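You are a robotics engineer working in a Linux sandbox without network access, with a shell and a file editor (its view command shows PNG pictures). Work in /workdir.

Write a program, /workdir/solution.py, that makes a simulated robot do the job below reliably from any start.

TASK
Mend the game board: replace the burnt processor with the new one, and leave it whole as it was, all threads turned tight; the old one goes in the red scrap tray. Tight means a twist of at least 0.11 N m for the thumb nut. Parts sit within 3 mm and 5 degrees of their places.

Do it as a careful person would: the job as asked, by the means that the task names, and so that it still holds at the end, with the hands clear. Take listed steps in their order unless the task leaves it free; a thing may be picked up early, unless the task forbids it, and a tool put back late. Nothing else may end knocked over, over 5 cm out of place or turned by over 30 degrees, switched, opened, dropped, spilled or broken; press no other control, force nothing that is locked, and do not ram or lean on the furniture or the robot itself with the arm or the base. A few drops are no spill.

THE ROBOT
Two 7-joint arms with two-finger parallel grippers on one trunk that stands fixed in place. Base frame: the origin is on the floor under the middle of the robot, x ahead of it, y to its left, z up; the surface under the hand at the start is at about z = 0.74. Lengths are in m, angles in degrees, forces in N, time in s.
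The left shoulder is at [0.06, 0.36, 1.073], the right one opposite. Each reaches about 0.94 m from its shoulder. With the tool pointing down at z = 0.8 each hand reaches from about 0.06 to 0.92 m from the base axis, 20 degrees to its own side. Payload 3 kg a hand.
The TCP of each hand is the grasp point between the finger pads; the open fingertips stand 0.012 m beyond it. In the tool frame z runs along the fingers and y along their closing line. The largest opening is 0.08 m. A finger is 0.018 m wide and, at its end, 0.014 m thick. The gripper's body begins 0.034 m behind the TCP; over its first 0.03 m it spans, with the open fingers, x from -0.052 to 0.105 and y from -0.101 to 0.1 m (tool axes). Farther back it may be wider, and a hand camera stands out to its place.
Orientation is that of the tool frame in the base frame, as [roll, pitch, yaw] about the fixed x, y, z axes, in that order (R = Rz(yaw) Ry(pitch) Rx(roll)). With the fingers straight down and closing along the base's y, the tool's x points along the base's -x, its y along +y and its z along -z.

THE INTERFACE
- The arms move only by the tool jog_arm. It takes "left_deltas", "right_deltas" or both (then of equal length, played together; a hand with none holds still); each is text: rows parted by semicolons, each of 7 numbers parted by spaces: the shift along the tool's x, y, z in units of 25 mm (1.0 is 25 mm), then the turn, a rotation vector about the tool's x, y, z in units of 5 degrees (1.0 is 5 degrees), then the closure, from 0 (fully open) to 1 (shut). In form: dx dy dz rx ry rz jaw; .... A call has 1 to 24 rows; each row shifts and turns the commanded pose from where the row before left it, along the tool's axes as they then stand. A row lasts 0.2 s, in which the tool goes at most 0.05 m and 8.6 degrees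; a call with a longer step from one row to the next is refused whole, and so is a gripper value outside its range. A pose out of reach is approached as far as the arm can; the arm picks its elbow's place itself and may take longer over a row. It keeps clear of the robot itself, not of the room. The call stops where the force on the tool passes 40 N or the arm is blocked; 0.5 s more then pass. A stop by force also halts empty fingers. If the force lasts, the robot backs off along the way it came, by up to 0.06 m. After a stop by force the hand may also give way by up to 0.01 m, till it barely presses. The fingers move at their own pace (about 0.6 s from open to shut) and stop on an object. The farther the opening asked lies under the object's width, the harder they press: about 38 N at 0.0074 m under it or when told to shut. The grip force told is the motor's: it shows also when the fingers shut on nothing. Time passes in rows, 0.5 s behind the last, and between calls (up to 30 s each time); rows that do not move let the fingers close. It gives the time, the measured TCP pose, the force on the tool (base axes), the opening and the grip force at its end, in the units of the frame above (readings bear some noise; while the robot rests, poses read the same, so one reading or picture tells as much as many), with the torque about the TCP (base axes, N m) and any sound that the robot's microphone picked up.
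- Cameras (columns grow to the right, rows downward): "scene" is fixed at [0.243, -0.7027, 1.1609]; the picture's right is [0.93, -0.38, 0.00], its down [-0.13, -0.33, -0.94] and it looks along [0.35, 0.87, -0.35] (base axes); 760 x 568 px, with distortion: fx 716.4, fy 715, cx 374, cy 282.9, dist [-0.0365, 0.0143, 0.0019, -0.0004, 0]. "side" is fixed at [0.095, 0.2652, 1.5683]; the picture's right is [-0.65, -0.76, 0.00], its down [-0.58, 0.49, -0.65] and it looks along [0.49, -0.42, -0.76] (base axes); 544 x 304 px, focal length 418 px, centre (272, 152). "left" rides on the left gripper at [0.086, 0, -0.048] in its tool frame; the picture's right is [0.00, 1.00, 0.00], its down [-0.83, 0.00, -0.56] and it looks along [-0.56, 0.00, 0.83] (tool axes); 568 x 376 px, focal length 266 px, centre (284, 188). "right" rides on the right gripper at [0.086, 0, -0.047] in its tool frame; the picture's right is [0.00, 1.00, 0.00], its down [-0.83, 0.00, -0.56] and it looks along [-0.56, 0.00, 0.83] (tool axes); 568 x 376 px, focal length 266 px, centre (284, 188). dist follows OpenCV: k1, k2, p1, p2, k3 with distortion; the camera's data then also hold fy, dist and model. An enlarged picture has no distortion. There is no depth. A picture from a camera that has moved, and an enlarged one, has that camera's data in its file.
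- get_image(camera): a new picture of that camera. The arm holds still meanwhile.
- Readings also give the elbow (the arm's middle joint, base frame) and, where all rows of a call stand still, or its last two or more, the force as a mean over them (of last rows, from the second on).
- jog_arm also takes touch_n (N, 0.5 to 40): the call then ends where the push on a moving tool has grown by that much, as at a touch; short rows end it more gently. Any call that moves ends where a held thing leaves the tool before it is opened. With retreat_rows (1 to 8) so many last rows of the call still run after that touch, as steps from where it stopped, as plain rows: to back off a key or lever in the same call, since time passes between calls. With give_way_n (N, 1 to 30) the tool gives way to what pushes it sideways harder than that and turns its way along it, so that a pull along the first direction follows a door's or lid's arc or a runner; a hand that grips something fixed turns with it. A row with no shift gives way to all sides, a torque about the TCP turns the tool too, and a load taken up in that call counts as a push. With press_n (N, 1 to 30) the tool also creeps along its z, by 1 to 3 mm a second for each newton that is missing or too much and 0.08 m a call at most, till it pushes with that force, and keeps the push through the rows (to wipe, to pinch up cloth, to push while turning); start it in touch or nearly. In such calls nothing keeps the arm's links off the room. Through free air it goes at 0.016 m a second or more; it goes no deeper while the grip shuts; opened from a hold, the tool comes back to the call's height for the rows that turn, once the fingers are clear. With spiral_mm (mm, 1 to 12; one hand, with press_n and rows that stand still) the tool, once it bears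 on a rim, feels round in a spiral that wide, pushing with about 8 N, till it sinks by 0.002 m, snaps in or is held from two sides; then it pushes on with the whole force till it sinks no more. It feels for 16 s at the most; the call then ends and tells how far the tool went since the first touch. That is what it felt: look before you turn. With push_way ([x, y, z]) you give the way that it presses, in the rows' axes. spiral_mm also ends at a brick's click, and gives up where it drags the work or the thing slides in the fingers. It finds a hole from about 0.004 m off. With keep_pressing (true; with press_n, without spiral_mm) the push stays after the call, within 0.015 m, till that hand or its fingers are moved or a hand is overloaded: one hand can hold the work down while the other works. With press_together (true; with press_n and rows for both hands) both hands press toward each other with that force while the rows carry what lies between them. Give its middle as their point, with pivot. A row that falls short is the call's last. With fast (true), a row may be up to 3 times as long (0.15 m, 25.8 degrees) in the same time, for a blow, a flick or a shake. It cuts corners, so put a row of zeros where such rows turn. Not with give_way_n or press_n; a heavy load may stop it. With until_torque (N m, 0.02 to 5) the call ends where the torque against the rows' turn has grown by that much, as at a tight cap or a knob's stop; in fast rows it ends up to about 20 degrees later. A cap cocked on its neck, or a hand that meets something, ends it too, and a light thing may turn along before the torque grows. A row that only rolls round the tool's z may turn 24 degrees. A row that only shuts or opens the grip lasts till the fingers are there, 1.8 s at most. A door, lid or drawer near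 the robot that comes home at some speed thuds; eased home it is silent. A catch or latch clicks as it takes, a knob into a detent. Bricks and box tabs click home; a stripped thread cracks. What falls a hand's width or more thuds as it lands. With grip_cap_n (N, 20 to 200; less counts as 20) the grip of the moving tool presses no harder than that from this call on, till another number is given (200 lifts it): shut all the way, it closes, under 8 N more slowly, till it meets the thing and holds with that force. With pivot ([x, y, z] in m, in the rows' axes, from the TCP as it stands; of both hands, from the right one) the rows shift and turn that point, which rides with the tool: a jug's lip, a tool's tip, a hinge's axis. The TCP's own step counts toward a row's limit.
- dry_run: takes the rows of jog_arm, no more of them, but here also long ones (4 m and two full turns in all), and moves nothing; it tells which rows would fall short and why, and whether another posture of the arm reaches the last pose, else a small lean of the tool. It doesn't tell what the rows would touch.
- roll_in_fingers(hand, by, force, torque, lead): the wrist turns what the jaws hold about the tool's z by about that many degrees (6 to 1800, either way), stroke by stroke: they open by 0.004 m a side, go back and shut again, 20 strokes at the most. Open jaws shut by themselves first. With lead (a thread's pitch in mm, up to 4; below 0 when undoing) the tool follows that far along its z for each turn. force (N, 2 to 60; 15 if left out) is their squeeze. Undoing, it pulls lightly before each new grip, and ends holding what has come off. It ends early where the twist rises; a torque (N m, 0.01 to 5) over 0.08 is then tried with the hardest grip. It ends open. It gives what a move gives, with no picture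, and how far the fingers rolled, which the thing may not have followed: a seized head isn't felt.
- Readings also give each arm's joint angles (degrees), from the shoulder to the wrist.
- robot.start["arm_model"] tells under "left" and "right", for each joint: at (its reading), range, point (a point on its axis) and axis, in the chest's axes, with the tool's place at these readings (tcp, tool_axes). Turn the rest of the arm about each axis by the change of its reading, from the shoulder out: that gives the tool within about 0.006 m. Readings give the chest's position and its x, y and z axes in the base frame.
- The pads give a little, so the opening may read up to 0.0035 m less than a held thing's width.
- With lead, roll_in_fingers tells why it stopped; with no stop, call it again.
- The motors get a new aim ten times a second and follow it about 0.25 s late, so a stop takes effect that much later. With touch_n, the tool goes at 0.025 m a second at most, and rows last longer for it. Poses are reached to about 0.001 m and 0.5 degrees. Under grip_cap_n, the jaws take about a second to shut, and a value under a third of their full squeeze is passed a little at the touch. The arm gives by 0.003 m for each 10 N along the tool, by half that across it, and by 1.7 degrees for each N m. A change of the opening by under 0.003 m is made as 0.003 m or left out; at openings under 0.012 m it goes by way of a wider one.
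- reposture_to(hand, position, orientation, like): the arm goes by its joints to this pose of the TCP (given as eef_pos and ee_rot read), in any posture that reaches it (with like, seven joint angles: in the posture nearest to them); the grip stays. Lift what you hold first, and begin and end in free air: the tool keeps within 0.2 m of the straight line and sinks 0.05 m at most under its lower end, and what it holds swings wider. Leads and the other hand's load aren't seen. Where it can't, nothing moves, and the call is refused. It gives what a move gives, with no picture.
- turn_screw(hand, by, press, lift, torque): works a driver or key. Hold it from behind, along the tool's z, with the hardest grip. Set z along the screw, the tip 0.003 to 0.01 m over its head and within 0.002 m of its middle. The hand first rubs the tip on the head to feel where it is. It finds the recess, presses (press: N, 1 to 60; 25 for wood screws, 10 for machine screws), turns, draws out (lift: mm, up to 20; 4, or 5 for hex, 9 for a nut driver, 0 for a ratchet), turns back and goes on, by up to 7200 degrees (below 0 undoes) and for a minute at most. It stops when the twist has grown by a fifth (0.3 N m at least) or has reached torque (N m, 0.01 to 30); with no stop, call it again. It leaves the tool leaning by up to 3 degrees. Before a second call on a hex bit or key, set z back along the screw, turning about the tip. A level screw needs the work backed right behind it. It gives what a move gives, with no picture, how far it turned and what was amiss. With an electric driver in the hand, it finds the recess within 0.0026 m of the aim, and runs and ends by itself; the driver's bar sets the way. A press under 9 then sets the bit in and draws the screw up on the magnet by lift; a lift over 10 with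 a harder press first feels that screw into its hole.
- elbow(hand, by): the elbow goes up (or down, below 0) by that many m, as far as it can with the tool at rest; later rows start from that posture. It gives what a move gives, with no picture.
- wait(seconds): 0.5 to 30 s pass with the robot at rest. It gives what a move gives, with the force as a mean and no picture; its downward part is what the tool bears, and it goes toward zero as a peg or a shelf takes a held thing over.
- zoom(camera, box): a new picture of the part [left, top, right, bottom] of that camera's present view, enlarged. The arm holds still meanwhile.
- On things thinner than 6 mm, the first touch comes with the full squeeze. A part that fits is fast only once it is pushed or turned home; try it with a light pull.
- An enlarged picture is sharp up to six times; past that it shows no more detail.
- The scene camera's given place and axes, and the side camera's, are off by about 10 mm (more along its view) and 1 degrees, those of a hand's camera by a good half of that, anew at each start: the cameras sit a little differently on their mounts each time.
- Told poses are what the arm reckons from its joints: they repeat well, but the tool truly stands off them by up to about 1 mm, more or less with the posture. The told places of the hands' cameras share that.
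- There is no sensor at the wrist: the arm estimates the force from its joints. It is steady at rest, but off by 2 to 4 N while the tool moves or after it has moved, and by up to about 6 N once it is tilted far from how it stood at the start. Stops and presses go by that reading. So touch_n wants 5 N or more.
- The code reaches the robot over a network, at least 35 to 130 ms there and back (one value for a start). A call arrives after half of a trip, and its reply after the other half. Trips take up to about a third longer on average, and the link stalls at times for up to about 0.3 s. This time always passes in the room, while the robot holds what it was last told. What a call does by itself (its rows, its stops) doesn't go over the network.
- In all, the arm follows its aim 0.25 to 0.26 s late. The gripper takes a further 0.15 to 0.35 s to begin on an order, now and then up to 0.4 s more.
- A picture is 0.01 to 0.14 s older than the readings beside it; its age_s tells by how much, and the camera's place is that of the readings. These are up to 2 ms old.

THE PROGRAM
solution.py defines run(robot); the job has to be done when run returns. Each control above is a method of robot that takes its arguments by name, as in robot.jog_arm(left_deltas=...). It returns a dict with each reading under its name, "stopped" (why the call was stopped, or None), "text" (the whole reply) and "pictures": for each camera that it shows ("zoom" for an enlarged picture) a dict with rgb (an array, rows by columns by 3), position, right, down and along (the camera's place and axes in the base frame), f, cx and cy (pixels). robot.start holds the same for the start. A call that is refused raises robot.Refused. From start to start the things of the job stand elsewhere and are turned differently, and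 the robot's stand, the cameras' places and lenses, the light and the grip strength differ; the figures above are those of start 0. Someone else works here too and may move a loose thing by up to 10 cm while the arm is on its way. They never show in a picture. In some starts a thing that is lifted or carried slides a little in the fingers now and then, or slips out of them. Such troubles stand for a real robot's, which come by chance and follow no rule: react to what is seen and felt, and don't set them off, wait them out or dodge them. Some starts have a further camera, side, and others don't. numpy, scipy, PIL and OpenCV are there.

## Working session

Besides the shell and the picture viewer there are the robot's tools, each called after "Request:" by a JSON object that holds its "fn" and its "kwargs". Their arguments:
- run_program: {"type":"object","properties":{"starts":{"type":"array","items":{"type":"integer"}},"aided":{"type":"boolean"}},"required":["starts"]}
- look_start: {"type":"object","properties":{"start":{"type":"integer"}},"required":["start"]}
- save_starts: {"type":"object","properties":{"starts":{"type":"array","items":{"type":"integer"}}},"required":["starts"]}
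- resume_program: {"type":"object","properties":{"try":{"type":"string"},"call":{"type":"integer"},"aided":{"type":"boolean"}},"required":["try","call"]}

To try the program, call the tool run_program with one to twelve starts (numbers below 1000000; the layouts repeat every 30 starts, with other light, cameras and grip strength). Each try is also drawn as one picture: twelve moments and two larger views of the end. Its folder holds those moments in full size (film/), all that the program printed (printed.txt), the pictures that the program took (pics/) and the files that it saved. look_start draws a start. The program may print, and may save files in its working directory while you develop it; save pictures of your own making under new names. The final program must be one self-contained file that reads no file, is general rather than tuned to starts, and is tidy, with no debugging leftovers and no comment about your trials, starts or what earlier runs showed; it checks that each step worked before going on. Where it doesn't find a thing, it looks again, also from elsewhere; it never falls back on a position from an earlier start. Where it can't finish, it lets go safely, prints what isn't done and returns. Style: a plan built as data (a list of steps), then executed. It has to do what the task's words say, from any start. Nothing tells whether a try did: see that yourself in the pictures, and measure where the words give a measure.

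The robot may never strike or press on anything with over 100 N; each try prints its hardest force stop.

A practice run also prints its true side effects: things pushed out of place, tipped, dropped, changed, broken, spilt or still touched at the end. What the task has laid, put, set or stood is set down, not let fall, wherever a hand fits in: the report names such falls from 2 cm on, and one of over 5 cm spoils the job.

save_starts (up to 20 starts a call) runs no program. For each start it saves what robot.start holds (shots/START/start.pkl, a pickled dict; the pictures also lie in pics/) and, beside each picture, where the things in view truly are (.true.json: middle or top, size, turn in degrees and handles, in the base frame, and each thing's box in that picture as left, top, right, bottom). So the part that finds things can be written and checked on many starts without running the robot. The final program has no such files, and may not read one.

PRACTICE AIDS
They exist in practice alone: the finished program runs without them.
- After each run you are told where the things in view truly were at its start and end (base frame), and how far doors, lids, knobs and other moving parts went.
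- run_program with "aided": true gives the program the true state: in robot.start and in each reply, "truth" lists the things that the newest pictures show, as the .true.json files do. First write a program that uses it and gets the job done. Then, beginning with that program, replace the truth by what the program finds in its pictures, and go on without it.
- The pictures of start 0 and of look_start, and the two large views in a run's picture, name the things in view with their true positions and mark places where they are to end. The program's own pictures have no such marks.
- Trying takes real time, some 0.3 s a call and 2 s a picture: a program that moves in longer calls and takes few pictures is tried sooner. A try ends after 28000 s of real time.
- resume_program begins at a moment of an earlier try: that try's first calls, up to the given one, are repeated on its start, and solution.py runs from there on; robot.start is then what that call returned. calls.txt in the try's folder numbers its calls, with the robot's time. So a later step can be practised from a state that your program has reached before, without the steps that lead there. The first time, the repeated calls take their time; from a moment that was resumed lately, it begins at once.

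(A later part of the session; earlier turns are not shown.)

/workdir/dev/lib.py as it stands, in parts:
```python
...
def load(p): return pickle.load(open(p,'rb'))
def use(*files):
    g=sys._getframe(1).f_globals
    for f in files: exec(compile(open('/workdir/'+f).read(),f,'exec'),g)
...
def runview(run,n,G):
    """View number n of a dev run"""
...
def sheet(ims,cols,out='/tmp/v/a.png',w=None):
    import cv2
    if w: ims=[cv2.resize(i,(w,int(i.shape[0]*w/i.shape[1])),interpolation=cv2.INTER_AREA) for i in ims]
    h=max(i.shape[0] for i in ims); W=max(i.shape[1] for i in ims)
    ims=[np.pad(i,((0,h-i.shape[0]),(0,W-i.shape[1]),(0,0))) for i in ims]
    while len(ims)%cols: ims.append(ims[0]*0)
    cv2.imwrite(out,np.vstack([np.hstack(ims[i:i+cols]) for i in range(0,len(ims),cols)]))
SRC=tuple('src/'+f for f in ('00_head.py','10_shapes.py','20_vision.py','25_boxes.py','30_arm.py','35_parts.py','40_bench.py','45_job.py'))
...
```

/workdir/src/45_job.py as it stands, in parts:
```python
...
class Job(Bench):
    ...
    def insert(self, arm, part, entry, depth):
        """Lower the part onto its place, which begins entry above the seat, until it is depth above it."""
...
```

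Request:
{"fn": "run_program", "kwargs": {"starts": [100,101,102,103,104,105,106,107,108,109,110,111], "aided": true}}

```text
start 100: the program ran to its end; ended at 918 s after 601 calls; force stops 0; side effects: none; picture: runs/022_start100/film.png
truly, at the start (base frame, m): game board middle [0.496, 0.055, 0.776], turned -144.0 degrees; heat sink middle [0.512, 0.066, 0.775], turned -144.0 degrees; cooling fan middle [0.512, 0.067, 0.792], turned -144.0 degrees; fan guard middle [0.513, 0.067, 0.803], turned -144.0 degrees; new processor middle [0.605, -0.261, 0.756], turned -77.0 degrees; thumb nut middle [0.517, 0.094, 0.811], turned -144.0 degrees; thumb nut middle [0.508, 0.038, 0.811], turned -144.0 degrees; burnt processor middle [0.512, 0.066, 0.761], turned -144.0 degrees; game scrap top [0.601, 0.296, 0.744], turned -89.0 degrees; red scrap tray middle [0.601, 0.296, 0.755], turned -89.0 degrees; yellow cloth middle [0.639, 0.537, 0.756], its own corners [[0.615, 0.605, 0.741], [0.564, 0.522, 0.741], [0.694, 0.417, 0.741], [0.734, 0.595, 0.741]], 34% lying open; pink spares tray middle [0.605, -0.261, 0.755], turned -77.0 degrees; game board leaflet middle [0.875, 0.019, 0.873], turned -99.0 degrees; teal handheld middle [0.57, 0.71, 0.749], turned 0.0 degrees
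truly, at the end (base frame, m): game board middle [0.494, 0.057, 0.776], turned -143.0 degrees; heat sink middle [0.509, 0.07, 0.775], turned -143.0 degrees; cooling fan middle [0.51, 0.07, 0.792], turned -143.0 degrees; fan guard middle [0.51, 0.07, 0.802], turned -143.0 degrees; new processor middle [0.51, 0.069, 0.761], turned -143.0 degrees; thumb nut middle [0.514, 0.097, 0.811], turned -71.0 degrees; thumb nut middle [0.506, 0.041, 0.811], turned -120.0 degrees; burnt processor middle [0.603, 0.295, 0.748], turned -91.0 degrees; game scrap top [0.601, 0.296, 0.744], turned -89.0 degrees; orange t-shirt middle [0.649, -0.48, 0.77], its own corners (two of the hem, then the upper outer ends) [[0.571, -0.459, 0.742], [0.638, -0.509, 0.745], [0.636, -0.565, 0.741], [0.593, -0.391, 0.741]], the middle of its top edge [0.746, -0.505, 0.749], 18% lying open; yellow cloth middle [0.639, 0.537, 0.756], its own corners [[0.615, 0.605, 0.741], [0.564, 0.522, 0.741], [0.694, 0.417, 0.741], [0.734, 0.595, 0.741]], 34% lying open; teal handheld middle [0.57, 0.71, 0.749], turned 0.0 degrees; red scrap tray middle [0.601, 0.296, 0.755], turned -89.0 degrees; pink spares tray middle [0.605, -0.261, 0.755], turned -77.0 degrees; brown mailer right inner wall middle [0.426, 0.77, 0.741], turned to 0.0 degrees (shut 90.0, open 0.0); brown mailer right outer wall middle [0.426, 0.835, 0.741], turned to -0.0 degrees (shut 90.0, open 0.0)
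truly, parts that move: brown mailer right inner wall turns from 90 (shut) to 0 (open) degrees: 0 at the start, 0 to 0 on the way, 0 at the end; brown mailer right outer wall turns from 90 (shut) to 0 (open) degrees: -0 at the start, -0 to -0 on the way, -0 at the end
  trouble: the hand can't get down to the heat sink
  trouble: the second nut has shifted in the fingers
The board is mended.
sim time 918, calls 601

start 101: the program ran to its end; ended at 844 s after 534 calls; force stops 0; side effects: none; picture: runs/022_start101/film.png
truly, at the start (base frame, m): game board middle [0.52, -0.096, 0.776], turned -105.0 degrees; heat sink middle [0.526, -0.077, 0.775], turned -105.0 degrees; cooling fan middle [0.526, -0.077, 0.792], turned -105.0 degrees; fan guard middle [0.526, -0.077, 0.803], turned -105.0 degrees; new processor middle [0.608, -0.37, 0.756], turned -97.0 degrees; thumb nut middle [0.512, -0.052, 0.811], turned -105.0 degrees; thumb nut middle [0.54, -0.101, 0.811], turned -105.0 degrees; burnt processor middle [0.526, -0.077, 0.761], turned -105.0 degrees; game scrap top [0.593, 0.202, 0.744], turned -82.0 degrees; pink spares tray middle [0.608, -0.37, 0.755], turned -97.0 degrees; red scrap tray middle [0.593, 0.202, 0.755], turned -82.0 degrees; game board leaflet middle [0.832, -0.185, 0.873], turned -75.0 degrees; yellow cloth middle [0.64, 0.386, 0.756], its own corners [[0.615, 0.455, 0.741], [0.564, 0.372, 0.741], [0.694, 0.267, 0.741], [0.734, 0.445, 0.741]], 34% lying open; orange t-shirt middle [0.648, -0.63, 0.77], its own corners (two of the hem, then the upper outer ends) [[0.571, -0.61, 0.742], [0.638, -0.659, 0.745], [0.636, -0.716, 0.741], [0.593, -0.541, 0.741]], the middle of its top edge [0.746, -0.655, 0.749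], 18% lying open
truly, at the end (base frame, m): game board middle [0.52, -0.096, 0.776], turned -105.0 degrees; heat sink middle [0.525, -0.077, 0.774], turned -106.0 degrees; cooling fan middle [0.525, -0.077, 0.792], turned -105.0 degrees; fan guard middle [0.525, -0.077, 0.802], turned -105.0 degrees; new processor middle [0.525, -0.077, 0.761], turned -105.0 degrees; thumb nut middle [0.511, -0.052, 0.811], turned -161.0 degrees; thumb nut middle [0.539, -0.101, 0.811], turned -171.0 degrees; burnt processor middle [0.594, 0.201, 0.748], turned -84.0 degrees; teal handheld middle [0.57, 0.56, 0.749], turned 0.0 degrees; orange t-shirt middle [0.648, -0.63, 0.77], its own corners (two of the hem, then the upper outer ends) [[0.571, -0.61, 0.742], [0.638, -0.659, 0.745], [0.636, -0.716, 0.741], [0.593, -0.541, 0.741]], the middle of its top edge [0.746, -0.655, 0.749], 18% lying open; yellow cloth middle [0.64, 0.386, 0.756], its own corners [[0.615, 0.455, 0.741], [0.564, 0.372, 0.741], [0.694, 0.267, 0.741], [0.734, 0.445, 0.741]], 34% lying open; pink spares tray middle [0.608, -0.37, 0.755], turned -97.0 degrees; brown mailer right inner wall middle [0.426, 0.619, 0.741], turned to 0.0 degrees (shut 90.0, open 0.0); brown mailer right lid wing middle [0.597, 0.704, 0.741], turned to 0.0 degrees (shut 90.0, open 0.0); brown mailer right back ear middle [0.511, 0.693, 0.741], turned to 0.0 degrees (shut 90.0, open 0.0); brown mailer right wall top middle [0.426, 0.652, 0.741], turned to 0.0 degrees (shut 90.0, open 0.0)
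truly, parts that move: brown mailer right inner wall turns from 90 (shut) to 0 (open) degrees: 0 at the start, 0 to 0 on the way, 0 at the end; brown mailer right lid wing turns from 90 (shut) to 0 (open) degrees: 0 at the start, 0 to 0 on the way, 0 at the end; brown mailer right back ear turns from 90 (shut) to 0 (open) degrees: 0 at the start, 0 to 0 on the way, 0 at the end; brown mailer right wall top turns from 90 (shut) to 0 (open) degrees: 0 at the start, 0 to 0 on the way, 0 at the end; brown mailer right outer wall turns from 90 (shut) to 0 (open) degrees: -0 at the start, -0 to -0 on the way, -0 at the end
The board is mended.
sim time 844, calls 534

start 102: the program ran to its end; ended at 853 s after 542 calls; force stops 0; side effects: none; picture: runs/022_start102/film.png
truly, at the start (base frame, m): game board middle [0.646, -0.013, 0.776], turned -86.0 degrees; heat sink middle [0.644, 0.007, 0.775], turned -86.0 degrees; cooling fan middle [0.644, 0.007, 0.792], turned -86.0 degrees; fan guard middle [0.644, 0.007, 0.803], turned -86.0 degrees; new processor middle [0.746, -0.23, 0.756], turned -108.0 degrees; thumb nut middle [0.623, 0.025, 0.811], turned -86.0 degrees; thumb nut middle [0.666, -0.012, 0.811], turned -86.0 degrees; burnt processor middle [0.644, 0.007, 0.761], turned -86.0 degrees; game scrap top [0.752, 0.33, 0.744], turned -98.0 degrees; pink spares tray middle [0.746, -0.23, 0.755], turned -108.0 degrees; red scrap tray middle [0.752, 0.33, 0.755], turned -98.0 degrees; orange t-shirt middle [0.799, -0.48, 0.77], its own corners (two of the hem, then the upper outer ends) [[0.721, -0.459, 0.742], [0.788, -0.509, 0.745], [0.786, -0.565, 0.741], [0.743, -0.391, 0.741]], the middle of its top edge [0.896, -0.505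, 0.749], 18% lying open
truly, at the end (base frame, m): game board middle [0.644, -0.014, 0.776], turned -86.0 degrees; heat sink middle [0.642, 0.006, 0.775], turned -86.0 degrees; cooling fan middle [0.643, 0.006, 0.792], turned -86.0 degrees; fan guard middle [0.642, 0.006, 0.802], turned -86.0 degrees; new processor middle [0.642, 0.006, 0.761], turned -87.0 degrees; thumb nut middle [0.621, 0.025, 0.811], turned 61.0 degrees; thumb nut middle [0.664, -0.012, 0.811], turned -160.0 degrees; burnt processor middle [0.753, 0.33, 0.748], turned -96.0 degrees; game scrap top [0.752, 0.33, 0.744], turned -98.0 degrees; orange t-shirt middle [0.799, -0.48, 0.77], its own corners (two of the hem, then the upper outer ends) [[0.721, -0.459, 0.742], [0.788, -0.509, 0.745], [0.786, -0.565, 0.741], [0.743, -0.391, 0.741]], the middle of its top edge [0.896, -0.505, 0.749], 18% lying open; yellow cloth middle [0.789, 0.537, 0.756], its own corners [[0.765, 0.605, 0.741], [0.714, 0.522, 0.741], [0.844, 0.417, 0.741], [0.884, 0.595, 0.741]], 34% lying open; teal handheld middle [0.72, 0.71, 0.749], turned 0.0 degrees; red scrap tray middle [0.752, 0.33, 0.755], turned -98.0 degrees; pink spares tray middle [0.746, -0.23, 0.755], turned -108.0 degrees
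The board is mended.
sim time 853, calls 542

start 103: the program ran to its end; ended at 915 s after 594 calls; force stops 0; side effects: none; picture: runs/022_start103/film.png
truly, at the start (base frame, m): game board middle [0.562, -0.007, 0.776], turned -111.0 degrees; heat sink middle [0.57, 0.012, 0.775], turned -111.0 degrees; cooling fan middle [0.569, 0.012, 0.792], turned -111.0 degrees; fan guard middle [0.57, 0.012, 0.803], turned -111.0 degrees; new processor middle [0.593, -0.278, 0.756], turned -117.0 degrees; thumb nut middle [0.558, 0.038, 0.811], turned -111.0 degrees; thumb nut middle [0.581, -0.014, 0.811], turned -111.0 degrees; burnt processor middle [0.57, 0.012, 0.761], turned -111.0 degrees; game scrap top [0.61, 0.219, 0.744], turned -92.0 degrees; red scrap tray middle [0.61, 0.219, 0.755], turned -92.0 degrees; yellow cloth middle [0.639, 0.437, 0.756], its own corners [[0.615, 0.505, 0.741], [0.564, 0.422, 0.741], [0.694, 0.317, 0.741], [0.734, 0.495, 0.741]], 34% lying open; pink spares tray middle [0.593, -0.278, 0.755], turned -117.0 degrees; game board leaflet middle [0.812, -0.094, 0.873], turned -87.0 degrees; lever tray middle [0.93, -0.15, 1.305], turned -90.0 degrees
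truly, at the end (base frame, m): game board middle [0.561, -0.006, 0.776], turned -111.0 degrees; heat sink middle [0.567, 0.013, 0.775], turned -112.0 degrees; cooling fan middle [0.567, 0.013, 0.792], turned -111.0 degrees; fan guard middle [0.568, 0.013, 0.802], turned -111.0 degrees; new processor middle [0.567, 0.013, 0.761], turned -111.0 degrees; thumb nut middle [0.556, 0.039, 0.811], turned 27.0 degrees; thumb nut middle [0.579, -0.013, 0.811], turned -148.0 degrees; burnt processor middle [0.61, 0.219, 0.748], turned -90.0 degrees; game scrap top [0.61, 0.219, 0.744], turned -92.0 degrees; orange t-shirt middle [0.649, -0.58, 0.77], its own corners (two of the hem, then the upper outer ends) [[0.571, -0.559, 0.742], [0.638, -0.609, 0.745], [0.636, -0.665, 0.741], [0.593, -0.491, 0.741]], the middle of its top edge [0.746, -0.605, 0.749], 18% lying open; yellow cloth middle [0.639, 0.437, 0.756], its own corners [[0.615, 0.505, 0.741], [0.564, 0.422, 0.741], [0.694, 0.317, 0.741], [0.734, 0.495, 0.741]], 34% lying open; teal handheld middle [0.57, 0.61, 0.749], turned 0.0 degrees; brown mailer right inner wall middle [0.426, 0.67, 0.741], turned to 0.0 degrees (shut 90.0, open 0.0); brown mailer right back ear middle [0.51, 0.743, 0.741], turned to 0.0 degrees (shut 90.0, open 0.0); brown mailer right lid wing middle [0.597, 0.754, 0.741], turned to 0.0 degrees (shut 90.0, open 0.0); brown mailer right wall top middle [0.426, 0.702, 0.741], turned to 0.0 degrees (shut 90.0, open 0.0)
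truly, parts that move: brown mailer right inner wall turns from 90 (shut) to 0 (open) degrees: 0 at the start, 0 to 0 on the way, 0 at the end; brown mailer right back ear turns from 90 (shut) to 0 (open) degrees: 0 at the start, 0 to 0 on the way, 0 at the end; brown mailer right lid wing turns from 90 (shut) to 0 (open) degrees: 0 at the start, 0 to 0 on the way, 0 at the end; brown mailer right wall top turns from 90 (shut) to 0 (open) degrees: 0 at the start, 0 to 0 on the way, 0 at the end; brown mailer right outer wall turns from 90 (shut) to 0 (open) degrees: -0 at the start, -0 to -0 on the way, -0 at the end
  trouble: the second nut slipped out of the hand
The board is mended.
sim time 915, calls 594

start 104: the program ran to its end; ended at 838 s after 550 calls; force stops 0; side effects: none; picture: runs/022_start104/film.png
truly, at the start (base frame, m): game board middle [0.544, 0.018, 0.776], turned -121.0 degrees; heat sink middle [0.554, 0.035, 0.775], turned -121.0 degrees; cooling fan middle [0.554, 0.035, 0.792], turned -121.0 degrees; fan guard middle [0.554, 0.035, 0.803], turned -121.0 degrees; new processor middle [0.604, -0.256, 0.756], turned -98.0 degrees; thumb nut middle [0.547, 0.062, 0.811], turned -121.0 degrees; thumb nut middle [0.561, 0.007, 0.811], turned -121.0 degrees; game scrap top [0.586, 0.294, 0.744], turned -84.0 degrees; red scrap tray middle [0.586, 0.294, 0.755], turned -84.0 degrees; pink spares tray middle [0.604, -0.256, 0.755], turned -98.0 degrees; yellow cloth middle [0.639, 0.537, 0.756], its own corners [[0.615, 0.605, 0.741], [0.564, 0.522, 0.741], [0.694, 0.417, 0.741], [0.734, 0.595, 0.741]], 34% lying open; game board leaflet middle [0.809, -0.111, 0.873], turned -96.0 degrees
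truly, at the end (base frame, m): game board middle [0.543, 0.018, 0.776], turned -121.0 degrees; heat sink middle [0.553, 0.036, 0.775], turned -121.0 degrees; cooling fan middle [0.553, 0.036, 0.792], turned -121.0 degrees; fan guard middle [0.553, 0.035, 0.802], turned -121.0 degrees; new processor middle [0.553, 0.036, 0.761], turned -121.0 degrees; thumb nut middle [0.546, 0.063, 0.811], turned -36.0 degrees; thumb nut middle [0.56, 0.008, 0.811], turned 120.0 degrees; burnt processor middle [0.585, 0.293, 0.748], turned -84.0 degrees; game scrap top [0.586, 0.294, 0.744], turned -84.0 degrees; orange t-shirt middle [0.649, -0.48, 0.77], its own corners (two of the hem, then the upper outer ends) [[0.571, -0.459, 0.742], [0.638, -0.509, 0.745], [0.636, -0.565, 0.741], [0.593, -0.391, 0.741]], the middle of its top edge [0.746, -0.505, 0.749], 18% lying open; yellow cloth middle [0.639, 0.537, 0.756], its own corners [[0.615, 0.605, 0.741], [0.564, 0.522, 0.741], [0.694, 0.417, 0.741], [0.734, 0.595, 0.741]], 34% lying open; teal handheld middle [0.57, 0.71, 0.749], turned 0.0 degrees; red scrap tray middle [0.586, 0.294, 0.755], turned -84.0 degrees; pink spares tray middle [0.604, -0.256, 0.755], turned -98.0 degrees; brown mailer right inner wall middle [0.426, 0.77, 0.741], turned to 0.0 degrees (shut 90.0, open 0.0); brown mailer right back ear middle [0.51, 0.843, 0.741], turned to 0.0 degrees (shut 90.0, open 0.0)
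truly, parts that move: brown mailer right inner wall turns from 90 (shut) to 0 (open) degrees: 0 at the start, 0 to 0 on the way, 0 at the end; brown mailer right back ear turns from 90 (shut) to 0 (open) degrees: 0 at the start, 0 to 0 on the way, 0 at the end; brown mailer right lid wing turns from 90 (shut) to 0 (open) degrees: 0 at the start, 0 to 0 on the way, 0 at the end
The board is mended.
sim time 838, calls 550

start 105: the program ran to its end; ended at 142 s after 148 calls; force stops 0; side effects: none; picture: runs/022_start105/film.png
truly, at the start (base frame, m): game board middle [0.729, 0.084, 0.776], turned -79.0 degrees; heat sink middle [0.726, 0.104, 0.775], turned -79.0 degrees; cooling fan middle [0.725, 0.104, 0.792], turned -79.0 degrees; fan guard middle [0.725, 0.104, 0.803], turned -79.0 degrees; new processor middle [0.707, -0.226, 0.756], turned -62.0 degrees; thumb nut middle [0.702, 0.12, 0.811], turned -79.0 degrees; thumb nut middle [0.749, 0.088, 0.811], turned -79.0 degrees; burnt processor middle [0.726, 0.104, 0.761], turned -79.0 degrees; game scrap top [0.722, 0.294, 0.744], turned -62.0 degrees; pink spares tray middle [0.707, -0.226, 0.755], turned -62.0 degrees; red scrap tray middle [0.722, 0.294, 0.755], turned -62.0 degrees; game board leaflet middle [0.952, -0.078, 0.873], turned -86.0 degrees; orange t-shirt middle [0.749, -0.48, 0.77], its own corners (two of the hem, then the upper outer ends) [[0.671, -0.459, 0.742], [0.738, -0.509, 0.745], [0.736, -0.565, 0.741], [0.693, -0.391, 0.741]], the middle of its top edge [0.846, -0.505, 0.749], 18% lying open; yellow cloth middle [0.739, 0.537, 0.756], its own corners [[0.715, 0.605, 0.741], [0.664, 0.522, 0.741], [0.794, 0.417, 0.741], [0.834, 0.595, 0.741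]], 34% lying open
truly, at the end (base frame, m): game board middle [0.729, 0.084, 0.776], turned -79.0 degrees; heat sink middle [0.726, 0.104, 0.775], turned -79.0 degrees; cooling fan middle [0.725, 0.104, 0.792], turned -79.0 degrees; fan guard middle [0.725, 0.104, 0.803], turned -79.0 degrees; new processor middle [0.707, -0.226, 0.756], turned -62.0 degrees; thumb nut middle [0.702, 0.12, 0.811], turned -79.0 degrees; thumb nut middle [0.749, 0.088, 0.811], turned -79.0 degrees; burnt processor middle [0.726, 0.104, 0.761], turned -79.0 degrees; game scrap top [0.722, 0.294, 0.744], turned -62.0 degrees; orange t-shirt middle [0.749, -0.48, 0.77], its own corners (two of the hem, then the upper outer ends) [[0.671, -0.459, 0.742], [0.738, -0.509, 0.745], [0.736, -0.565, 0.741], [0.693, -0.391, 0.741]], the middle of its top edge [0.846, -0.505, 0.749], 18% lying open; yellow cloth middle [0.739, 0.537, 0.756], its own corners [[0.715, 0.605, 0.741], [0.664, 0.522, 0.741], [0.794, 0.417, 0.741], [0.834, 0.595, 0.741]], 34% lying open; teal handheld middle [0.67, 0.71, 0.749], turned 0.0 degrees; brown mailer right inner wall middle [0.526, 0.77, 0.741], turned to 0.0 degrees (shut 90.0, open 0.0); red scrap tray middle [0.722, 0.294, 0.755], turned -62.0 degrees; brown mailer right outer wall middle [0.526, 0.835, 0.741], turned to -0.0 degrees (shut 90.0, open 0.0); pink spares tray middle [0.707, -0.226, 0.755], turned -62.0 degrees
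truly, parts that move: brown mailer right inner wall turns from 90 (shut) to 0 (open) degrees: 0 at the start, 0 to 0 on the way, 0 at the end; brown mailer right outer wall turns from 90 (shut) to 0 (open) degrees: -0 at the start, -0 to -0 on the way, -0 at the end
  trouble: lost sight of the board
  trouble: lost sight of the board
  trouble: lost sight of the board
  trouble: lost sight of the board
  trouble: lost sight of the board
  trouble: lost sight of the board
  trouble: lost sight of the board
  trouble: lost sight of the board
  trouble: lost sight of the board
  trouble: lost sight of the board
Not done: find room on the mat; take off the first nut; take off the second nut; take off the fan guard; take off the fan; take off the heat sink; put the burnt processor in the scrap tray; put in the new processor; put on the heat sink; put on the fan; put on the fan guard; screw the first nut tight; screw the second nut tight; make sure that the first nut is still tight; take the hands away
sim time 142, calls 148

start 106: the program ran to its end; ended at 832 s after 531 calls; force stops 0; side effects: none; picture: runs/022_start106/film.png
truly, at the start (base frame, m): game board middle [0.557, 0.12, 0.776], turned -54.0 degrees; heat sink middle [0.545, 0.136, 0.775], turned -54.0 degrees; cooling fan middle [0.545, 0.136, 0.792], turned -53.0 degrees; fan guard middle [0.544, 0.136, 0.803], turned -53.0 degrees; new processor middle [0.613, -0.145, 0.756], turned -111.0 degrees; thumb nut middle [0.517, 0.14, 0.811], turned -54.0 degrees; thumb nut middle [0.573, 0.132, 0.811], turned -54.0 degrees; burnt processor middle [0.545, 0.136, 0.761], turned -54.0 degrees; game scrap top [0.603, 0.357, 0.744], turned -99.0 degrees; red scrap tray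 middle [0.603, 0.357, 0.755], turned -99.0 degrees; pink spares tray middle [0.613, -0.145, 0.755], turned -111.0 degrees; yellow cloth middle [0.639, 0.587, 0.756], its own corners [[0.615, 0.655, 0.741], [0.564, 0.572, 0.741], [0.694, 0.467, 0.741], [0.734, 0.645, 0.741]], 34% lying open; game board leaflet middle [0.857, 0.171, 0.873], turned -80.0 degrees
truly, at the end (base frame, m): game board middle [0.555, 0.121, 0.776], turned -53.0 degrees; heat sink middle [0.542, 0.136, 0.775], turned -54.0 degrees; cooling fan middle [0.542, 0.136, 0.792], turned -53.0 degrees; fan guard middle [0.542, 0.136, 0.802], turned -54.0 degrees; new processor middle [0.542, 0.136, 0.761], turned -54.0 degrees; thumb nut middle [0.515, 0.141, 0.811], turned 129.0 degrees; thumb nut middle [0.571, 0.132, 0.811], turned -50.0 degrees; burnt processor middle [0.603, 0.357, 0.748], turned -96.0 degrees; game scrap top [0.603, 0.357, 0.744], turned -99.0 degrees; orange t-shirt middle [0.649, -0.43, 0.77], its own corners (two of the hem, then the upper outer ends) [[0.571, -0.409, 0.742], [0.638, -0.459, 0.745], [0.636, -0.515, 0.741], [0.593, -0.341, 0.741]], the middle of its top edge [0.746, -0.455, 0.749], 18% lying open; yellow cloth middle [0.639, 0.587, 0.756], its own corners [[0.615, 0.655, 0.741], [0.564, 0.572, 0.741], [0.694, 0.467, 0.741], [0.734, 0.645, 0.741]], 34% lying open; red scrap tray middle [0.603, 0.357, 0.755], turned -99.0 degrees; teal handheld middle [0.57, 0.76, 0.749], turned 0.0 degrees; brown mailer right inner wall middle [0.426, 0.82, 0.741], turned to 0.0 degrees (shut 90.0, open 0.0); brown mailer right wall top middle [0.426, 0.852, 0.741], turned to 0.0 degrees (shut 90.0, open 0.0)
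truly, parts that move: brown mailer right inner wall turns from 90 (shut) to 0 (open) degrees: 0 at the start, 0 to 0 on the way, 0 at the end; brown mailer right wall top turns from 90 (shut) to 0 (open) degrees: 0 at the start, 0 to 0 on the way, 0 at the end
  trouble: the grip missed the fan
The board is mended.
sim time 832, calls 531

start 107: the program ran to its end; ended at 872 s after 557 calls; force stops 0; side effects: none; picture: runs/022_start107/film.png
truly, at the start (base frame, m): game board middle [0.596, -0.047, 0.776], turned -136.0 degrees; heat sink middle [0.61, -0.033, 0.775], turned -136.0 degrees; cooling fan middle [0.61, -0.033, 0.792], turned -136.0 degrees; fan guard middle [0.611, -0.033, 0.803], turned -136.0 degrees; new processor middle [0.604, -0.249, 0.756], turned -92.0 degrees; thumb nut middle [0.611, -0.005, 0.811], turned -136.0 degrees; thumb nut middle [0.61, -0.062, 0.811], turned -136.0 degrees; burnt processor middle [0.61, -0.033, 0.761], turned -136.0 degrees; game scrap top [0.61, 0.274, 0.744], turned -74.0 degrees; red scrap tray middle [0.61, 0.274, 0.755], turned -74.0 degrees; pink spares tray middle [0.604, -0.249, 0.755], turned -92.0 degrees; orange t-shirt middle [0.649, -0.53, 0.77], its own corners (two of the hem, then the upper outer ends) [[0.571, -0.509, 0.742], [0.638, -0.559, 0.745], [0.636, -0.615, 0.741], [0.593, -0.441, 0.741]], the middle of its top edge [0.746, -0.555, 0.749], 18% lying open; game board leaflet middle [0.885, 0.001, 0.873], turned -79.0 degrees; yellow cloth middle [0.639, 0.487, 0.756], its own corners [[0.615, 0.555, 0.741], [0.564, 0.472, 0.741], [0.694, 0.367, 0.741], [0.734, 0.545, 0.741]], 34% lying open
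truly, at the end (base frame, m): game board middle [0.595, -0.047, 0.776], turned -136.0 degrees; heat sink middle [0.609, -0.032, 0.775], turned -136.0 degrees; cooling fan middle [0.609, -0.033, 0.792], turned -136.0 degrees; fan guard middle [0.609, -0.033, 0.802], turned -136.0 degrees; new processor middle [0.609, -0.033, 0.761], turned -136.0 degrees; thumb nut middle [0.61, -0.005, 0.811], turned -70.0 degrees; thumb nut middle [0.609, -0.061, 0.811], turned 83.0 degrees; burnt processor middle [0.613, 0.274, 0.748], turned -72.0 degrees; game scrap top [0.61, 0.274, 0.744], turned -74.0 degrees; orange t-shirt middle [0.649, -0.53, 0.77], its own corners (two of the hem, then the upper outer ends) [[0.571, -0.509, 0.742], [0.638, -0.559, 0.745], [0.636, -0.615, 0.741], [0.593, -0.441, 0.741]], the middle of its top edge [0.746, -0.555, 0.749], 18% lying open; yellow cloth middle [0.639, 0.487, 0.756], its own corners [[0.615, 0.555, 0.741], [0.564, 0.472, 0.741], [0.694, 0.367, 0.741], [0.734, 0.545, 0.741]], 34% lying open; teal handheld middle [0.57, 0.66, 0.749], turned 0.0 degrees; red scrap tray middle [0.61, 0.274, 0.755], turned -74.0 degrees; brown mailer right inner wall middle [0.426, 0.72, 0.741], turned to 0.0 degrees (shut 90.0, open 0.0); pink spares tray middle [0.604, -0.249, 0.755], turned -92.0 degrees; brown mailer right wall top middle [0.426, 0.752, 0.741], turned to 0.0 degrees (shut 90.0, open 0.0)
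truly, parts that move: brown mailer right inner wall turns from 90 (shut) to 0 (open) degrees: 0 at the start, 0 to 0 on the way, 0 at the end; brown mailer right wall top turns from 90 (shut) to 0 (open) degrees: 0 at the start, 0 to 0 on the way, 0 at the end; brown mailer right back ear turns from 90 (shut) to 0 (open) degrees: 0 at the start, 0 to 0 on the way, 0 at the end; brown mailer right lid wing turns from 90 (shut) to 0 (open) degrees: 0 at the start, 0 to 0 on the way, 0 at the end
The board is mended.
sim time 872, calls 557

start 108: the program ran to its end; ended at 952 s after 621 calls; force stops 0; side effects: none; picture: runs/022_start108/film.png
truly, at the start (base frame, m): game board middle [0.607, 0.041, 0.776], turned -49.0 degrees; heat sink middle [0.594, 0.056, 0.775], turned -49.0 degrees; cooling fan middle [0.593, 0.056, 0.792], turned -49.0 degrees; fan guard middle [0.593, 0.056, 0.803], turned -49.0 degrees; new processor middle [0.692, -0.216, 0.756], turned -93.0 degrees; thumb nut middle [0.565, 0.058, 0.811], turned -49.0 degrees; thumb nut middle [0.622, 0.054, 0.811], turned -49.0 degrees; burnt processor middle [0.593, 0.056, 0.761], turned -49.0 degrees; game scrap top [0.688, 0.361, 0.744], turned -104.0 degrees; pink spares tray middle [0.692, -0.216, 0.755], turned -93.0 degrees; red scrap tray middle [0.688, 0.361, 0.755], turned -104.0 degrees; game board leaflet middle [0.947, -0.062, 0.873], turned -92.0 degrees
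truly, at the end (base frame, m): game board middle [0.602, 0.041, 0.776], turned -48.0 degrees; heat sink middle [0.588, 0.055, 0.775], turned -48.0 degrees; cooling fan middle [0.588, 0.056, 0.792], turned -48.0 degrees; fan guard middle [0.588, 0.055, 0.802], turned -48.0 degrees; new processor middle [0.588, 0.056, 0.761], turned -48.0 degrees; thumb nut middle [0.56, 0.057, 0.811], turned 137.0 degrees; thumb nut middle [0.617, 0.054, 0.811], turned 84.0 degrees; burnt processor middle [0.683, 0.361, 0.748], turned -103.0 degrees; game scrap top [0.688, 0.361, 0.744], turned -104.0 degrees; orange t-shirt middle [0.749, -0.48, 0.77], its own corners (two of the hem, then the upper outer ends) [[0.671, -0.459, 0.742], [0.738, -0.509, 0.745], [0.736, -0.565, 0.741], [0.693, -0.391, 0.741]], the middle of its top edge [0.846, -0.505, 0.749], 18% lying open; yellow cloth middle [0.739, 0.537, 0.756], its own corners [[0.715, 0.605, 0.741], [0.664, 0.522, 0.741], [0.794, 0.417, 0.741], [0.834, 0.595, 0.741]], 34% lying open; red scrap tray middle [0.688, 0.361, 0.755], turned -104.0 degrees; teal handheld middle [0.67, 0.71, 0.749], turned 0.0 degrees; brown mailer right inner wall middle [0.526, 0.77, 0.741], turned to 0.0 degrees (shut 90.0, open 0.0); brown mailer right wall top middle [0.526, 0.802, 0.741], turned to 0.0 degrees (shut 90.0, open 0.0); brown mailer right outer wall middle [0.526, 0.835, 0.741], turned to -0.0 degrees (shut 90.0, open 0.0)
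truly, parts that move: brown mailer right inner wall turns from 90 (shut) to 0 (open) degrees: 0 at the start, 0 to 0 on the way, 0 at the end; brown mailer right wall top turns from 90 (shut) to 0 (open) degrees: 0 at the start, 0 to 0 on the way, 0 at the end; brown mailer right outer wall turns from 90 (shut) to 0 (open) degrees: -0 at the start, -0 to -0 on the way, -0 at the end; brown mailer right back ear turns from 90 (shut) to 0 (open) degrees: 0 at the start, 0 to 0 on the way, 0 at the end
  trouble: the burnt processor slipped out of the hand
  trouble: the grip missed the heat sink
The board is mended.
sim time 952, calls 621

start 109: the program ran to its end; ended at 964 s after 629 calls; force stops 0; side effects: none; picture: runs/022_start109/film.png
truly, at the start (base frame, m): game board middle [0.661, -0.08, 0.776], turned -68.0 degrees; heat sink middle [0.654, -0.061, 0.775], turned -68.0 degrees; cooling fan middle [0.653, -0.061, 0.792], turned -68.0 degrees; fan guard middle [0.653, -0.061, 0.803], turned -68.0 degrees; new processor middle [0.744, -0.309, 0.756], turned -84.0 degrees; thumb nut middle [0.628, -0.05, 0.811], turned -68.0 degrees; thumb nut middle [0.68, -0.073, 0.811], turned -68.0 degrees; burnt processor middle [0.654, -0.061, 0.761], turned -68.0 degrees; game scrap top [0.771, 0.215, 0.744], turned -81.0 degrees; red scrap tray middle [0.771, 0.215, 0.755], turned -81.0 degrees; pink spares tray middle [0.744, -0.309, 0.755], turned -84.0 degrees
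truly, at the end (base frame, m): game board middle [0.661, -0.081, 0.776], turned -68.0 degrees; heat sink middle [0.653, -0.063, 0.774], turned -68.0 degrees; cooling fan middle [0.653, -0.062, 0.792], turned -68.0 degrees; fan guard middle [0.653, -0.063, 0.802], turned -68.0 degrees; new processor middle [0.653, -0.063, 0.761], turned -68.0 degrees; thumb nut middle [0.627, -0.051, 0.811], turned -78.0 degrees; thumb nut middle [0.679, -0.073, 0.811], turned -99.0 degrees; burnt processor middle [0.774, 0.216, 0.748], turned -84.0 degrees; game scrap top [0.771, 0.215, 0.744], turned -81.0 degrees; brown mailer right inner wall middle [0.576, 0.67, 0.741], turned to 0.0 degrees (shut 90.0, open 0.0); teal handheld middle [0.72, 0.61, 0.749], turned 0.0 degrees; brown mailer right wall top middle [0.576, 0.702, 0.741], turned to 0.0 degrees (shut 90.0, open 0.0); orange t-shirt middle [0.799, -0.58, 0.77], its own corners (two of the hem, then the upper outer ends) [[0.721, -0.559, 0.742], [0.788, -0.609, 0.745], [0.786, -0.665, 0.741], [0.743, -0.491, 0.741]], the middle of its top edge [0.896, -0.605, 0.749], 18% lying open; yellow cloth middle [0.789, 0.437, 0.756], its own corners [[0.765, 0.505, 0.741], [0.714, 0.422, 0.741], [0.844, 0.317, 0.741], [0.884, 0.495, 0.741]], 34% lying open; brown mailer right outer wall middle [0.576, 0.735, 0.741], turned to -0.0 degrees (shut 90.0, open 0.0); brown mailer right back ear middle [0.66, 0.743, 0.741], turned to 0.0 degrees (shut 90.0, open 0.0)
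truly, parts that move: brown mailer right inner wall turns from 90 (shut) to 0 (open) degrees: 0 at the start, 0 to 0 on the way, 0 at the end; brown mailer right wall top turns from 90 (shut) to 0 (open) degrees: 0 at the start, 0 to 0 on the way, 0 at the end; brown mailer right outer wall turns from 90 (shut) to 0 (open) degrees: -0 at the start, -0 to -0 on the way, -0 at the end; brown mailer right back ear turns from 90 (shut) to 0 (open) degrees: 0 at the start, 0 to 0 on the way, 0 at the end; brown mailer right lid wing turns from 90 (shut) to 0 (open) degrees: 0 at the start, 0 to 0 on the way, 0 at the end
  trouble: the first nut slipped out of the hand
  trouble: the grip missed the heat sink
  trouble: the heat sink is out of this arm's reach
  trouble: the fan guard slipped out of the hand
The board is mended.
sim time 964, calls 629

start 110: the program ran to its end; ended at 956 s after 598 calls; force stops 0; side effects: none; picture: runs/022_start110/film.png
truly, at the start (base frame, m): game board middle [0.685, -0.094, 0.776], turned -132.0 degrees; heat sink middle [0.698, -0.079, 0.775], turned -132.0 degrees; cooling fan middle [0.698, -0.079, 0.792], turned -132.0 degrees; fan guard middle [0.699, -0.078, 0.803], turned -132.0 degrees; new processor middle [0.696, -0.378, 0.756], turned -105.0 degrees; thumb nut middle [0.697, -0.051, 0.811], turned -132.0 degrees; thumb nut middle [0.7, -0.107, 0.811], turned -132.0 degrees; game scrap top [0.688, 0.163, 0.744], turned -75.0 degrees; red scrap tray middle [0.688, 0.163, 0.755], turned -75.0 degrees; pink spares tray middle [0.696, -0.378, 0.755], turned -105.0 degrees
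truly, at the end (base frame, m): game board middle [0.684, -0.094, 0.776], turned -132.0 degrees; heat sink middle [0.698, -0.08, 0.775], turned -133.0 degrees; cooling fan middle [0.698, -0.08, 0.792], turned -133.0 degrees; fan guard middle [0.697, -0.079, 0.802], turned -133.0 degrees; new processor middle [0.697, -0.08, 0.761], turned -134.0 degrees; thumb nut middle [0.696, -0.051, 0.811], turned -84.0 degrees; thumb nut middle [0.699, -0.108, 0.811], turned -19.0 degrees; burnt processor middle [0.691, 0.16, 0.748], turned -71.0 degrees; game scrap top [0.688, 0.163, 0.744], turned -75.0 degrees; teal handheld middle [0.67, 0.61, 0.749], turned 0.0 degrees; orange t-shirt middle [0.749, -0.58, 0.77], its own corners (two of the hem, then the upper outer ends) [[0.671, -0.559, 0.742], [0.738, -0.609, 0.745], [0.736, -0.665, 0.741], [0.693, -0.491, 0.741]], the middle of its top edge [0.846, -0.605, 0.749], 18% lying open; yellow cloth middle [0.739, 0.437, 0.756], its own corners [[0.715, 0.505, 0.741], [0.664, 0.422, 0.741], [0.794, 0.317, 0.741], [0.834, 0.495, 0.741]], 34% lying open; pink spares tray middle [0.696, -0.378, 0.755], turned -105.0 degrees; brown mailer right lid wing middle [0.697, 0.754, 0.741], turned to 0.0 degrees (shut 90.0, open 0.0); brown mailer lid middle [0.696, 0.86, 0.741], turned to -0.0 degrees (shut 90.0, open 0.0)
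truly, parts that move: brown mailer right lid wing turns from 90 (shut) to 0 (open) degrees: 0 at the start, 0 to 0 on the way, 0 at the end; brown mailer lid turns from 90 (shut) to 0 (open) degrees: -0 at the start, -0 to -0 on the way, -0 at the end
The board is mended.
sim time 956, calls 598

start 111: the program ran to its end; ended at 929 s after 627 calls; force stops 0; side effects: none; picture: runs/022_start111/film.png
truly, at the start (base frame, m): game board middle [0.457, -0.155, 0.776], turned -93.0 degrees; heat sink middle [0.458, -0.135, 0.775], turned -93.0 degrees; cooling fan middle [0.458, -0.135, 0.792], turned -93.0 degrees; fan guard middle [0.458, -0.135, 0.803], turned -93.0 degrees; new processor middle [0.545, -0.406, 0.756], turned -58.0 degrees; thumb nut middle [0.44, -0.114, 0.811], turned -93.0 degrees; thumb nut middle [0.477, -0.157, 0.811], turned -93.0 degrees; burnt processor middle [0.458, -0.135, 0.761], turned -93.0 degrees; game scrap top [0.553, 0.116, 0.744], turned -78.0 degrees; red scrap tray middle [0.553, 0.116, 0.755], turned -78.0 degrees; game board leaflet middle [0.739, -0.238, 0.873], turned -88.0 degrees; pink spares tray middle [0.545, -0.406, 0.755], turned -58.0 degrees; orange t-shirt middle [0.599, -0.63, 0.77], its own corners (two of the hem, then the upper outer ends) [[0.521, -0.609, 0.742], [0.588, -0.659, 0.745], [0.586, -0.715, 0.741], [0.543, -0.541, 0.741]], the middle of its top edge [0.696, -0.655, 0.749], 18% lying open; yellow cloth middle [0.589, 0.387, 0.756], its own corners [[0.565, 0.455, 0.741], [0.514, 0.372, 0.741], [0.644, 0.267, 0.741], [0.684, 0.445, 0.741]], 34% lying open
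truly, at the end (base frame, m): game board middle [0.454, -0.157, 0.776], turned -92.0 degrees; heat sink middle [0.454, -0.137, 0.775], turned -93.0 degrees; cooling fan middle [0.455, -0.137, 0.792], turned -93.0 degrees; fan guard middle [0.454, -0.137, 0.802], turned -92.0 degrees; new processor middle [0.455, -0.137, 0.761], turned -93.0 degrees; thumb nut middle [0.436, -0.116, 0.811], turned -166.0 degrees; thumb nut middle [0.474, -0.158, 0.811], turned -16.0 degrees; burnt processor middle [0.555, 0.114, 0.748], turned -78.0 degrees; game scrap top [0.553, 0.116, 0.744], turned -78.0 degrees; orange t-shirt middle [0.599, -0.63, 0.77], its own corners (two of the hem, then the upper outer ends) [[0.521, -0.609, 0.742], [0.588, -0.659, 0.745], [0.586, -0.715, 0.741], [0.543, -0.541, 0.741]], the middle of its top edge [0.696, -0.655, 0.749], 18% lying open; teal handheld middle [0.52, 0.56, 0.749], turned 0.0 degrees; yellow cloth middle [0.589, 0.387, 0.756], its own corners [[0.565, 0.455, 0.741], [0.514, 0.372, 0.741], [0.644, 0.267, 0.741], [0.684, 0.445, 0.741]], 34% lying open; pink spares tray middle [0.545, -0.406, 0.755], turned -58.0 degrees; brown mailer right lid wing middle [0.547, 0.704, 0.741], turned to 0.0 degrees (shut 90.0, open 0.0); game board leaflet middle [0.739, -0.238, 0.873], turned -88.0 degrees; brown mailer lid middle [0.546, 0.81, 0.741], turned to -0.0 degrees (shut 90.0, open 0.0)
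truly, parts that move: brown mailer right lid wing turns from 90 (shut) to 0 (open) degrees: 0 at the start, 0 to 0 on the way, 0 at the end; brown mailer right back ear turns from 90 (shut) to 0 (open) degrees: 0 at the start, 0 to 0 on the way, 0 at the end; brown mailer right inner wall turns from 90 (shut) to 0 (open) degrees: 0 at the start, 0 to 0 on the way, 0 at the end; brown mailer right wall top turns from 90 (shut) to 0 (open) degrees: 0 at the start, 0 to 0 on the way, 0 at the end; brown mailer right outer wall turns from 90 (shut) to 0 (open) degrees: -0 at the start, -0 to -0 on the way, -0 at the end; brown mailer lid turns from 90 (shut) to 0 (open) degrees: -0 at the start, -0 to -0 on the way, -0 at the end
  trouble: the first nut slipped out of the hand
  trouble: the hand can't get down to the burnt processor
  trouble: the burnt processor slipped out of the hand
The board is mended.
sim time 929, calls 627
```

```bash
cd /workdir; grep -v TRUTH runs/022_start105/log.txt | sed 's/   */ /g' | cut -c1-200 | head -48; cat > dev/t54.py <<'E'
import sys; sys.path.insert(0,'/workdir/dev')
from lib import *
use(*SRC)
run='022_start105'
ns=[v['n'] for v in load(f'runs/{run}/views.pkl')][:6]
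sheet([runview(run,n,globals()).rgb[:,:,::-1].astype(np.uint8) for n in ns],3); print(ns)
E
python3 dev/t54.py
```

```text
 0.0 0 find_board 
 0.0 0 rest right
 3.2 1 . jog_ r n13 -> [579.9, -519.8, 1000.4] w80.0 g0 F[1.6, 0.8, -0.2] M-0.11 j7 -18 
 4.1 2 . jog_ l n2 -> [505.2, 260.7, 1040.2] w80.0 g0 F[-0.8, -0.2, 0.8] M0.01 j7 12 
 6.1 3 . jog_ l n7 -> [380.0, 139.4, 1040.1] w80.0 g0 F[0.6, 1.4, 0.7] M0.10 j7 27 
 6.8 4 . jog_ l n1 -> [379.9, 139.5, 1040.2] w80.0 g0 F[0.5, 1.3, 0.6] M0.09 j7 27 
 6.8 5 find BOARD view5 [0.544 0.14 ] 0.3600 0.7400 [0.02 0.02 0.02 0.017 0.017 0.349] => [[(727.6 106.3 727.7 y10.9 t0.1) 0.6637]] cpu1.1
 6.8 5 map_mat 
 6.8 5 calibrate left
 6.8 5 see_board left
 11.3 6 . jog_ l n14 -> [727.4, 105.8, 874.9] w80.0 g0 F[-1.1, 1.3, 1.2] M0.04 j7 36 
 12.0 7 . jog_ l n1 -> [727.4, 105.9, 875.1] w80.0 g0 F[-1.1, 1.4, 1.3] M0.05 j7 36 
 12.0 8 track_board view8
 12.0 8 find BOARD view8 [0.728 0.106] 0.1300 0.7400 [0.02 0.02 0.02 0.017 0.017 0.349] => [[(726.7 107.7 727.7 y10.8 t0.3) 0.7793]] cpu0.3
 12.0 8 fit BOARD [view8] (726.7 107.7 727.7 y10.8 t0.3) => (726.7 107.8 727.8 y10.8 t0.3) 0.78
 12.0 8 track_board => True
 12.0 8 board (726.7 107.8 740.0 y10.8 t0.0)
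 12.0 8 see_board => view8
 13.1 9 . jog_ l n1 -> [727.4, 106.1, 889.6] w80.0 g0 F[0.3, 0.3, 1.6] M-0.01 j7 36 
 15.1 10 . jog_ l n7 -> [729.6, 91.8, 890.8] w80.0 g0 F[-0.2, 0.1, 1.2] M-0.18 j7 67 
 15.8 11 . jog_ l n1 -> [729.7, 92.3, 890.8] w80.0 g0 F[0.0, 0.7, 1.4] M-0.14 j7 67 
 15.8 12 find BOARD view12 [0.727 0.108] 0.0300 0.7400 [0.02 0.02 0.02 0.017 0.017 0.349] [ 7.818 10. => [[(724.5 108.0 727.9 y10.9 t0.6) 0.7344]] cpu0.0
 16.9 13 . jog_ l n2 -> [729.5, 92.3, 930.3] w80.0 g0 F[0.3, 0.2, 0.6] M0.12 j7 67 
 18.4 14 . jog_ l n5 -> [729.4, 92.2, 930.3] w80.0 g0 F[0.0, 0.9, 1.8] M0.09 j7 -13 
 19.2 15 . jog_ l n1 -> [729.5, 92.2, 930.3] w80.0 g0 F[-0.1, 1.0, 1.7] M0.08 j7 -13 
 19.2 16 find BOARD view16 [0.727 0.108] 0.0300 0.7400 [0.02 0.02 0.02 0.017 0.017 0.349] [ 7.818 10. => [[(729.6 105.2 727.2 y10.9 t0.1) 0.8225]] cpu0.0
 21.0 17 . jog_ l n6 -> [729.5, 91.8, 890.4] w80.0 g0 F[-0.4, 1.1, 0.8] M0.04 j7 -91 
 21.7 18 . jog_ l n1 -> [729.4, 92.0, 890.5] w80.0 g0 F[-0.4, 1.2, 0.7] M0.00 j7 -91 
 21.7 19 find BOARD view19 [0.727 0.108] 0.0300 0.7400 [0.02 0.02 0.02 0.017 0.017 0.349] [ 7.818 10. => [] cpu0.0
 21.7 19 !! calibrate Trouble lost sight of the board
 21.7 19 !! map_mat Trouble lost sight of the board
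 21.7 19 recover 
 21.7 19 feel [0.8905 0.0040]
 21.7 19 feel => False
 21.7 19 feel [1.0004 0.0040]
 21.7 19 feel => False
 21.7 19 map_mat 
 21.7 19 calibrate left
 21.7 19 see_board left
 23.7 20 . jog_ l n7 -> [726.2, 106.5, 876.2] w80.0 g0 F[-0.2, 0.5, 1.7] M0.11 j7 35 
 24.5 21 . jog_ l n1 -> [726.0, 107.1, 875.7] w80.0 g0 F[0.7, 1.0, 0.9] M0.11 j7 35 
 24.5 22 track_board view22
 24.5 22 find BOARD view22 [0.727 0.108] 0.1300 0.7400 [0.02 0.02 0.02 0.017 0.017 0.349] => [[(726.6 107.9 727.9 y10.8 t0.2) 0.7793]] cpu0.3
 24.5 22 fit BOARD [view22] (726.6 107.9 727.9 y10.8 t0.2) => (726.6 107.9 727.9 y10.8 t0.2) 0.78
 24.5 22 track_board => True
 24.5 22 board (726.6 107.9 740.0 y10.8 t0.0)
 24.5 22 see_board => view22
 25.7 23 . jog_ l n1 -> [726.7, 107.1, 890.1] w80.0 g0 F[-0.3, 0.2, 0.7] M0.14 j7 35 
[5, 8, 12, 16, 19, 22]
```

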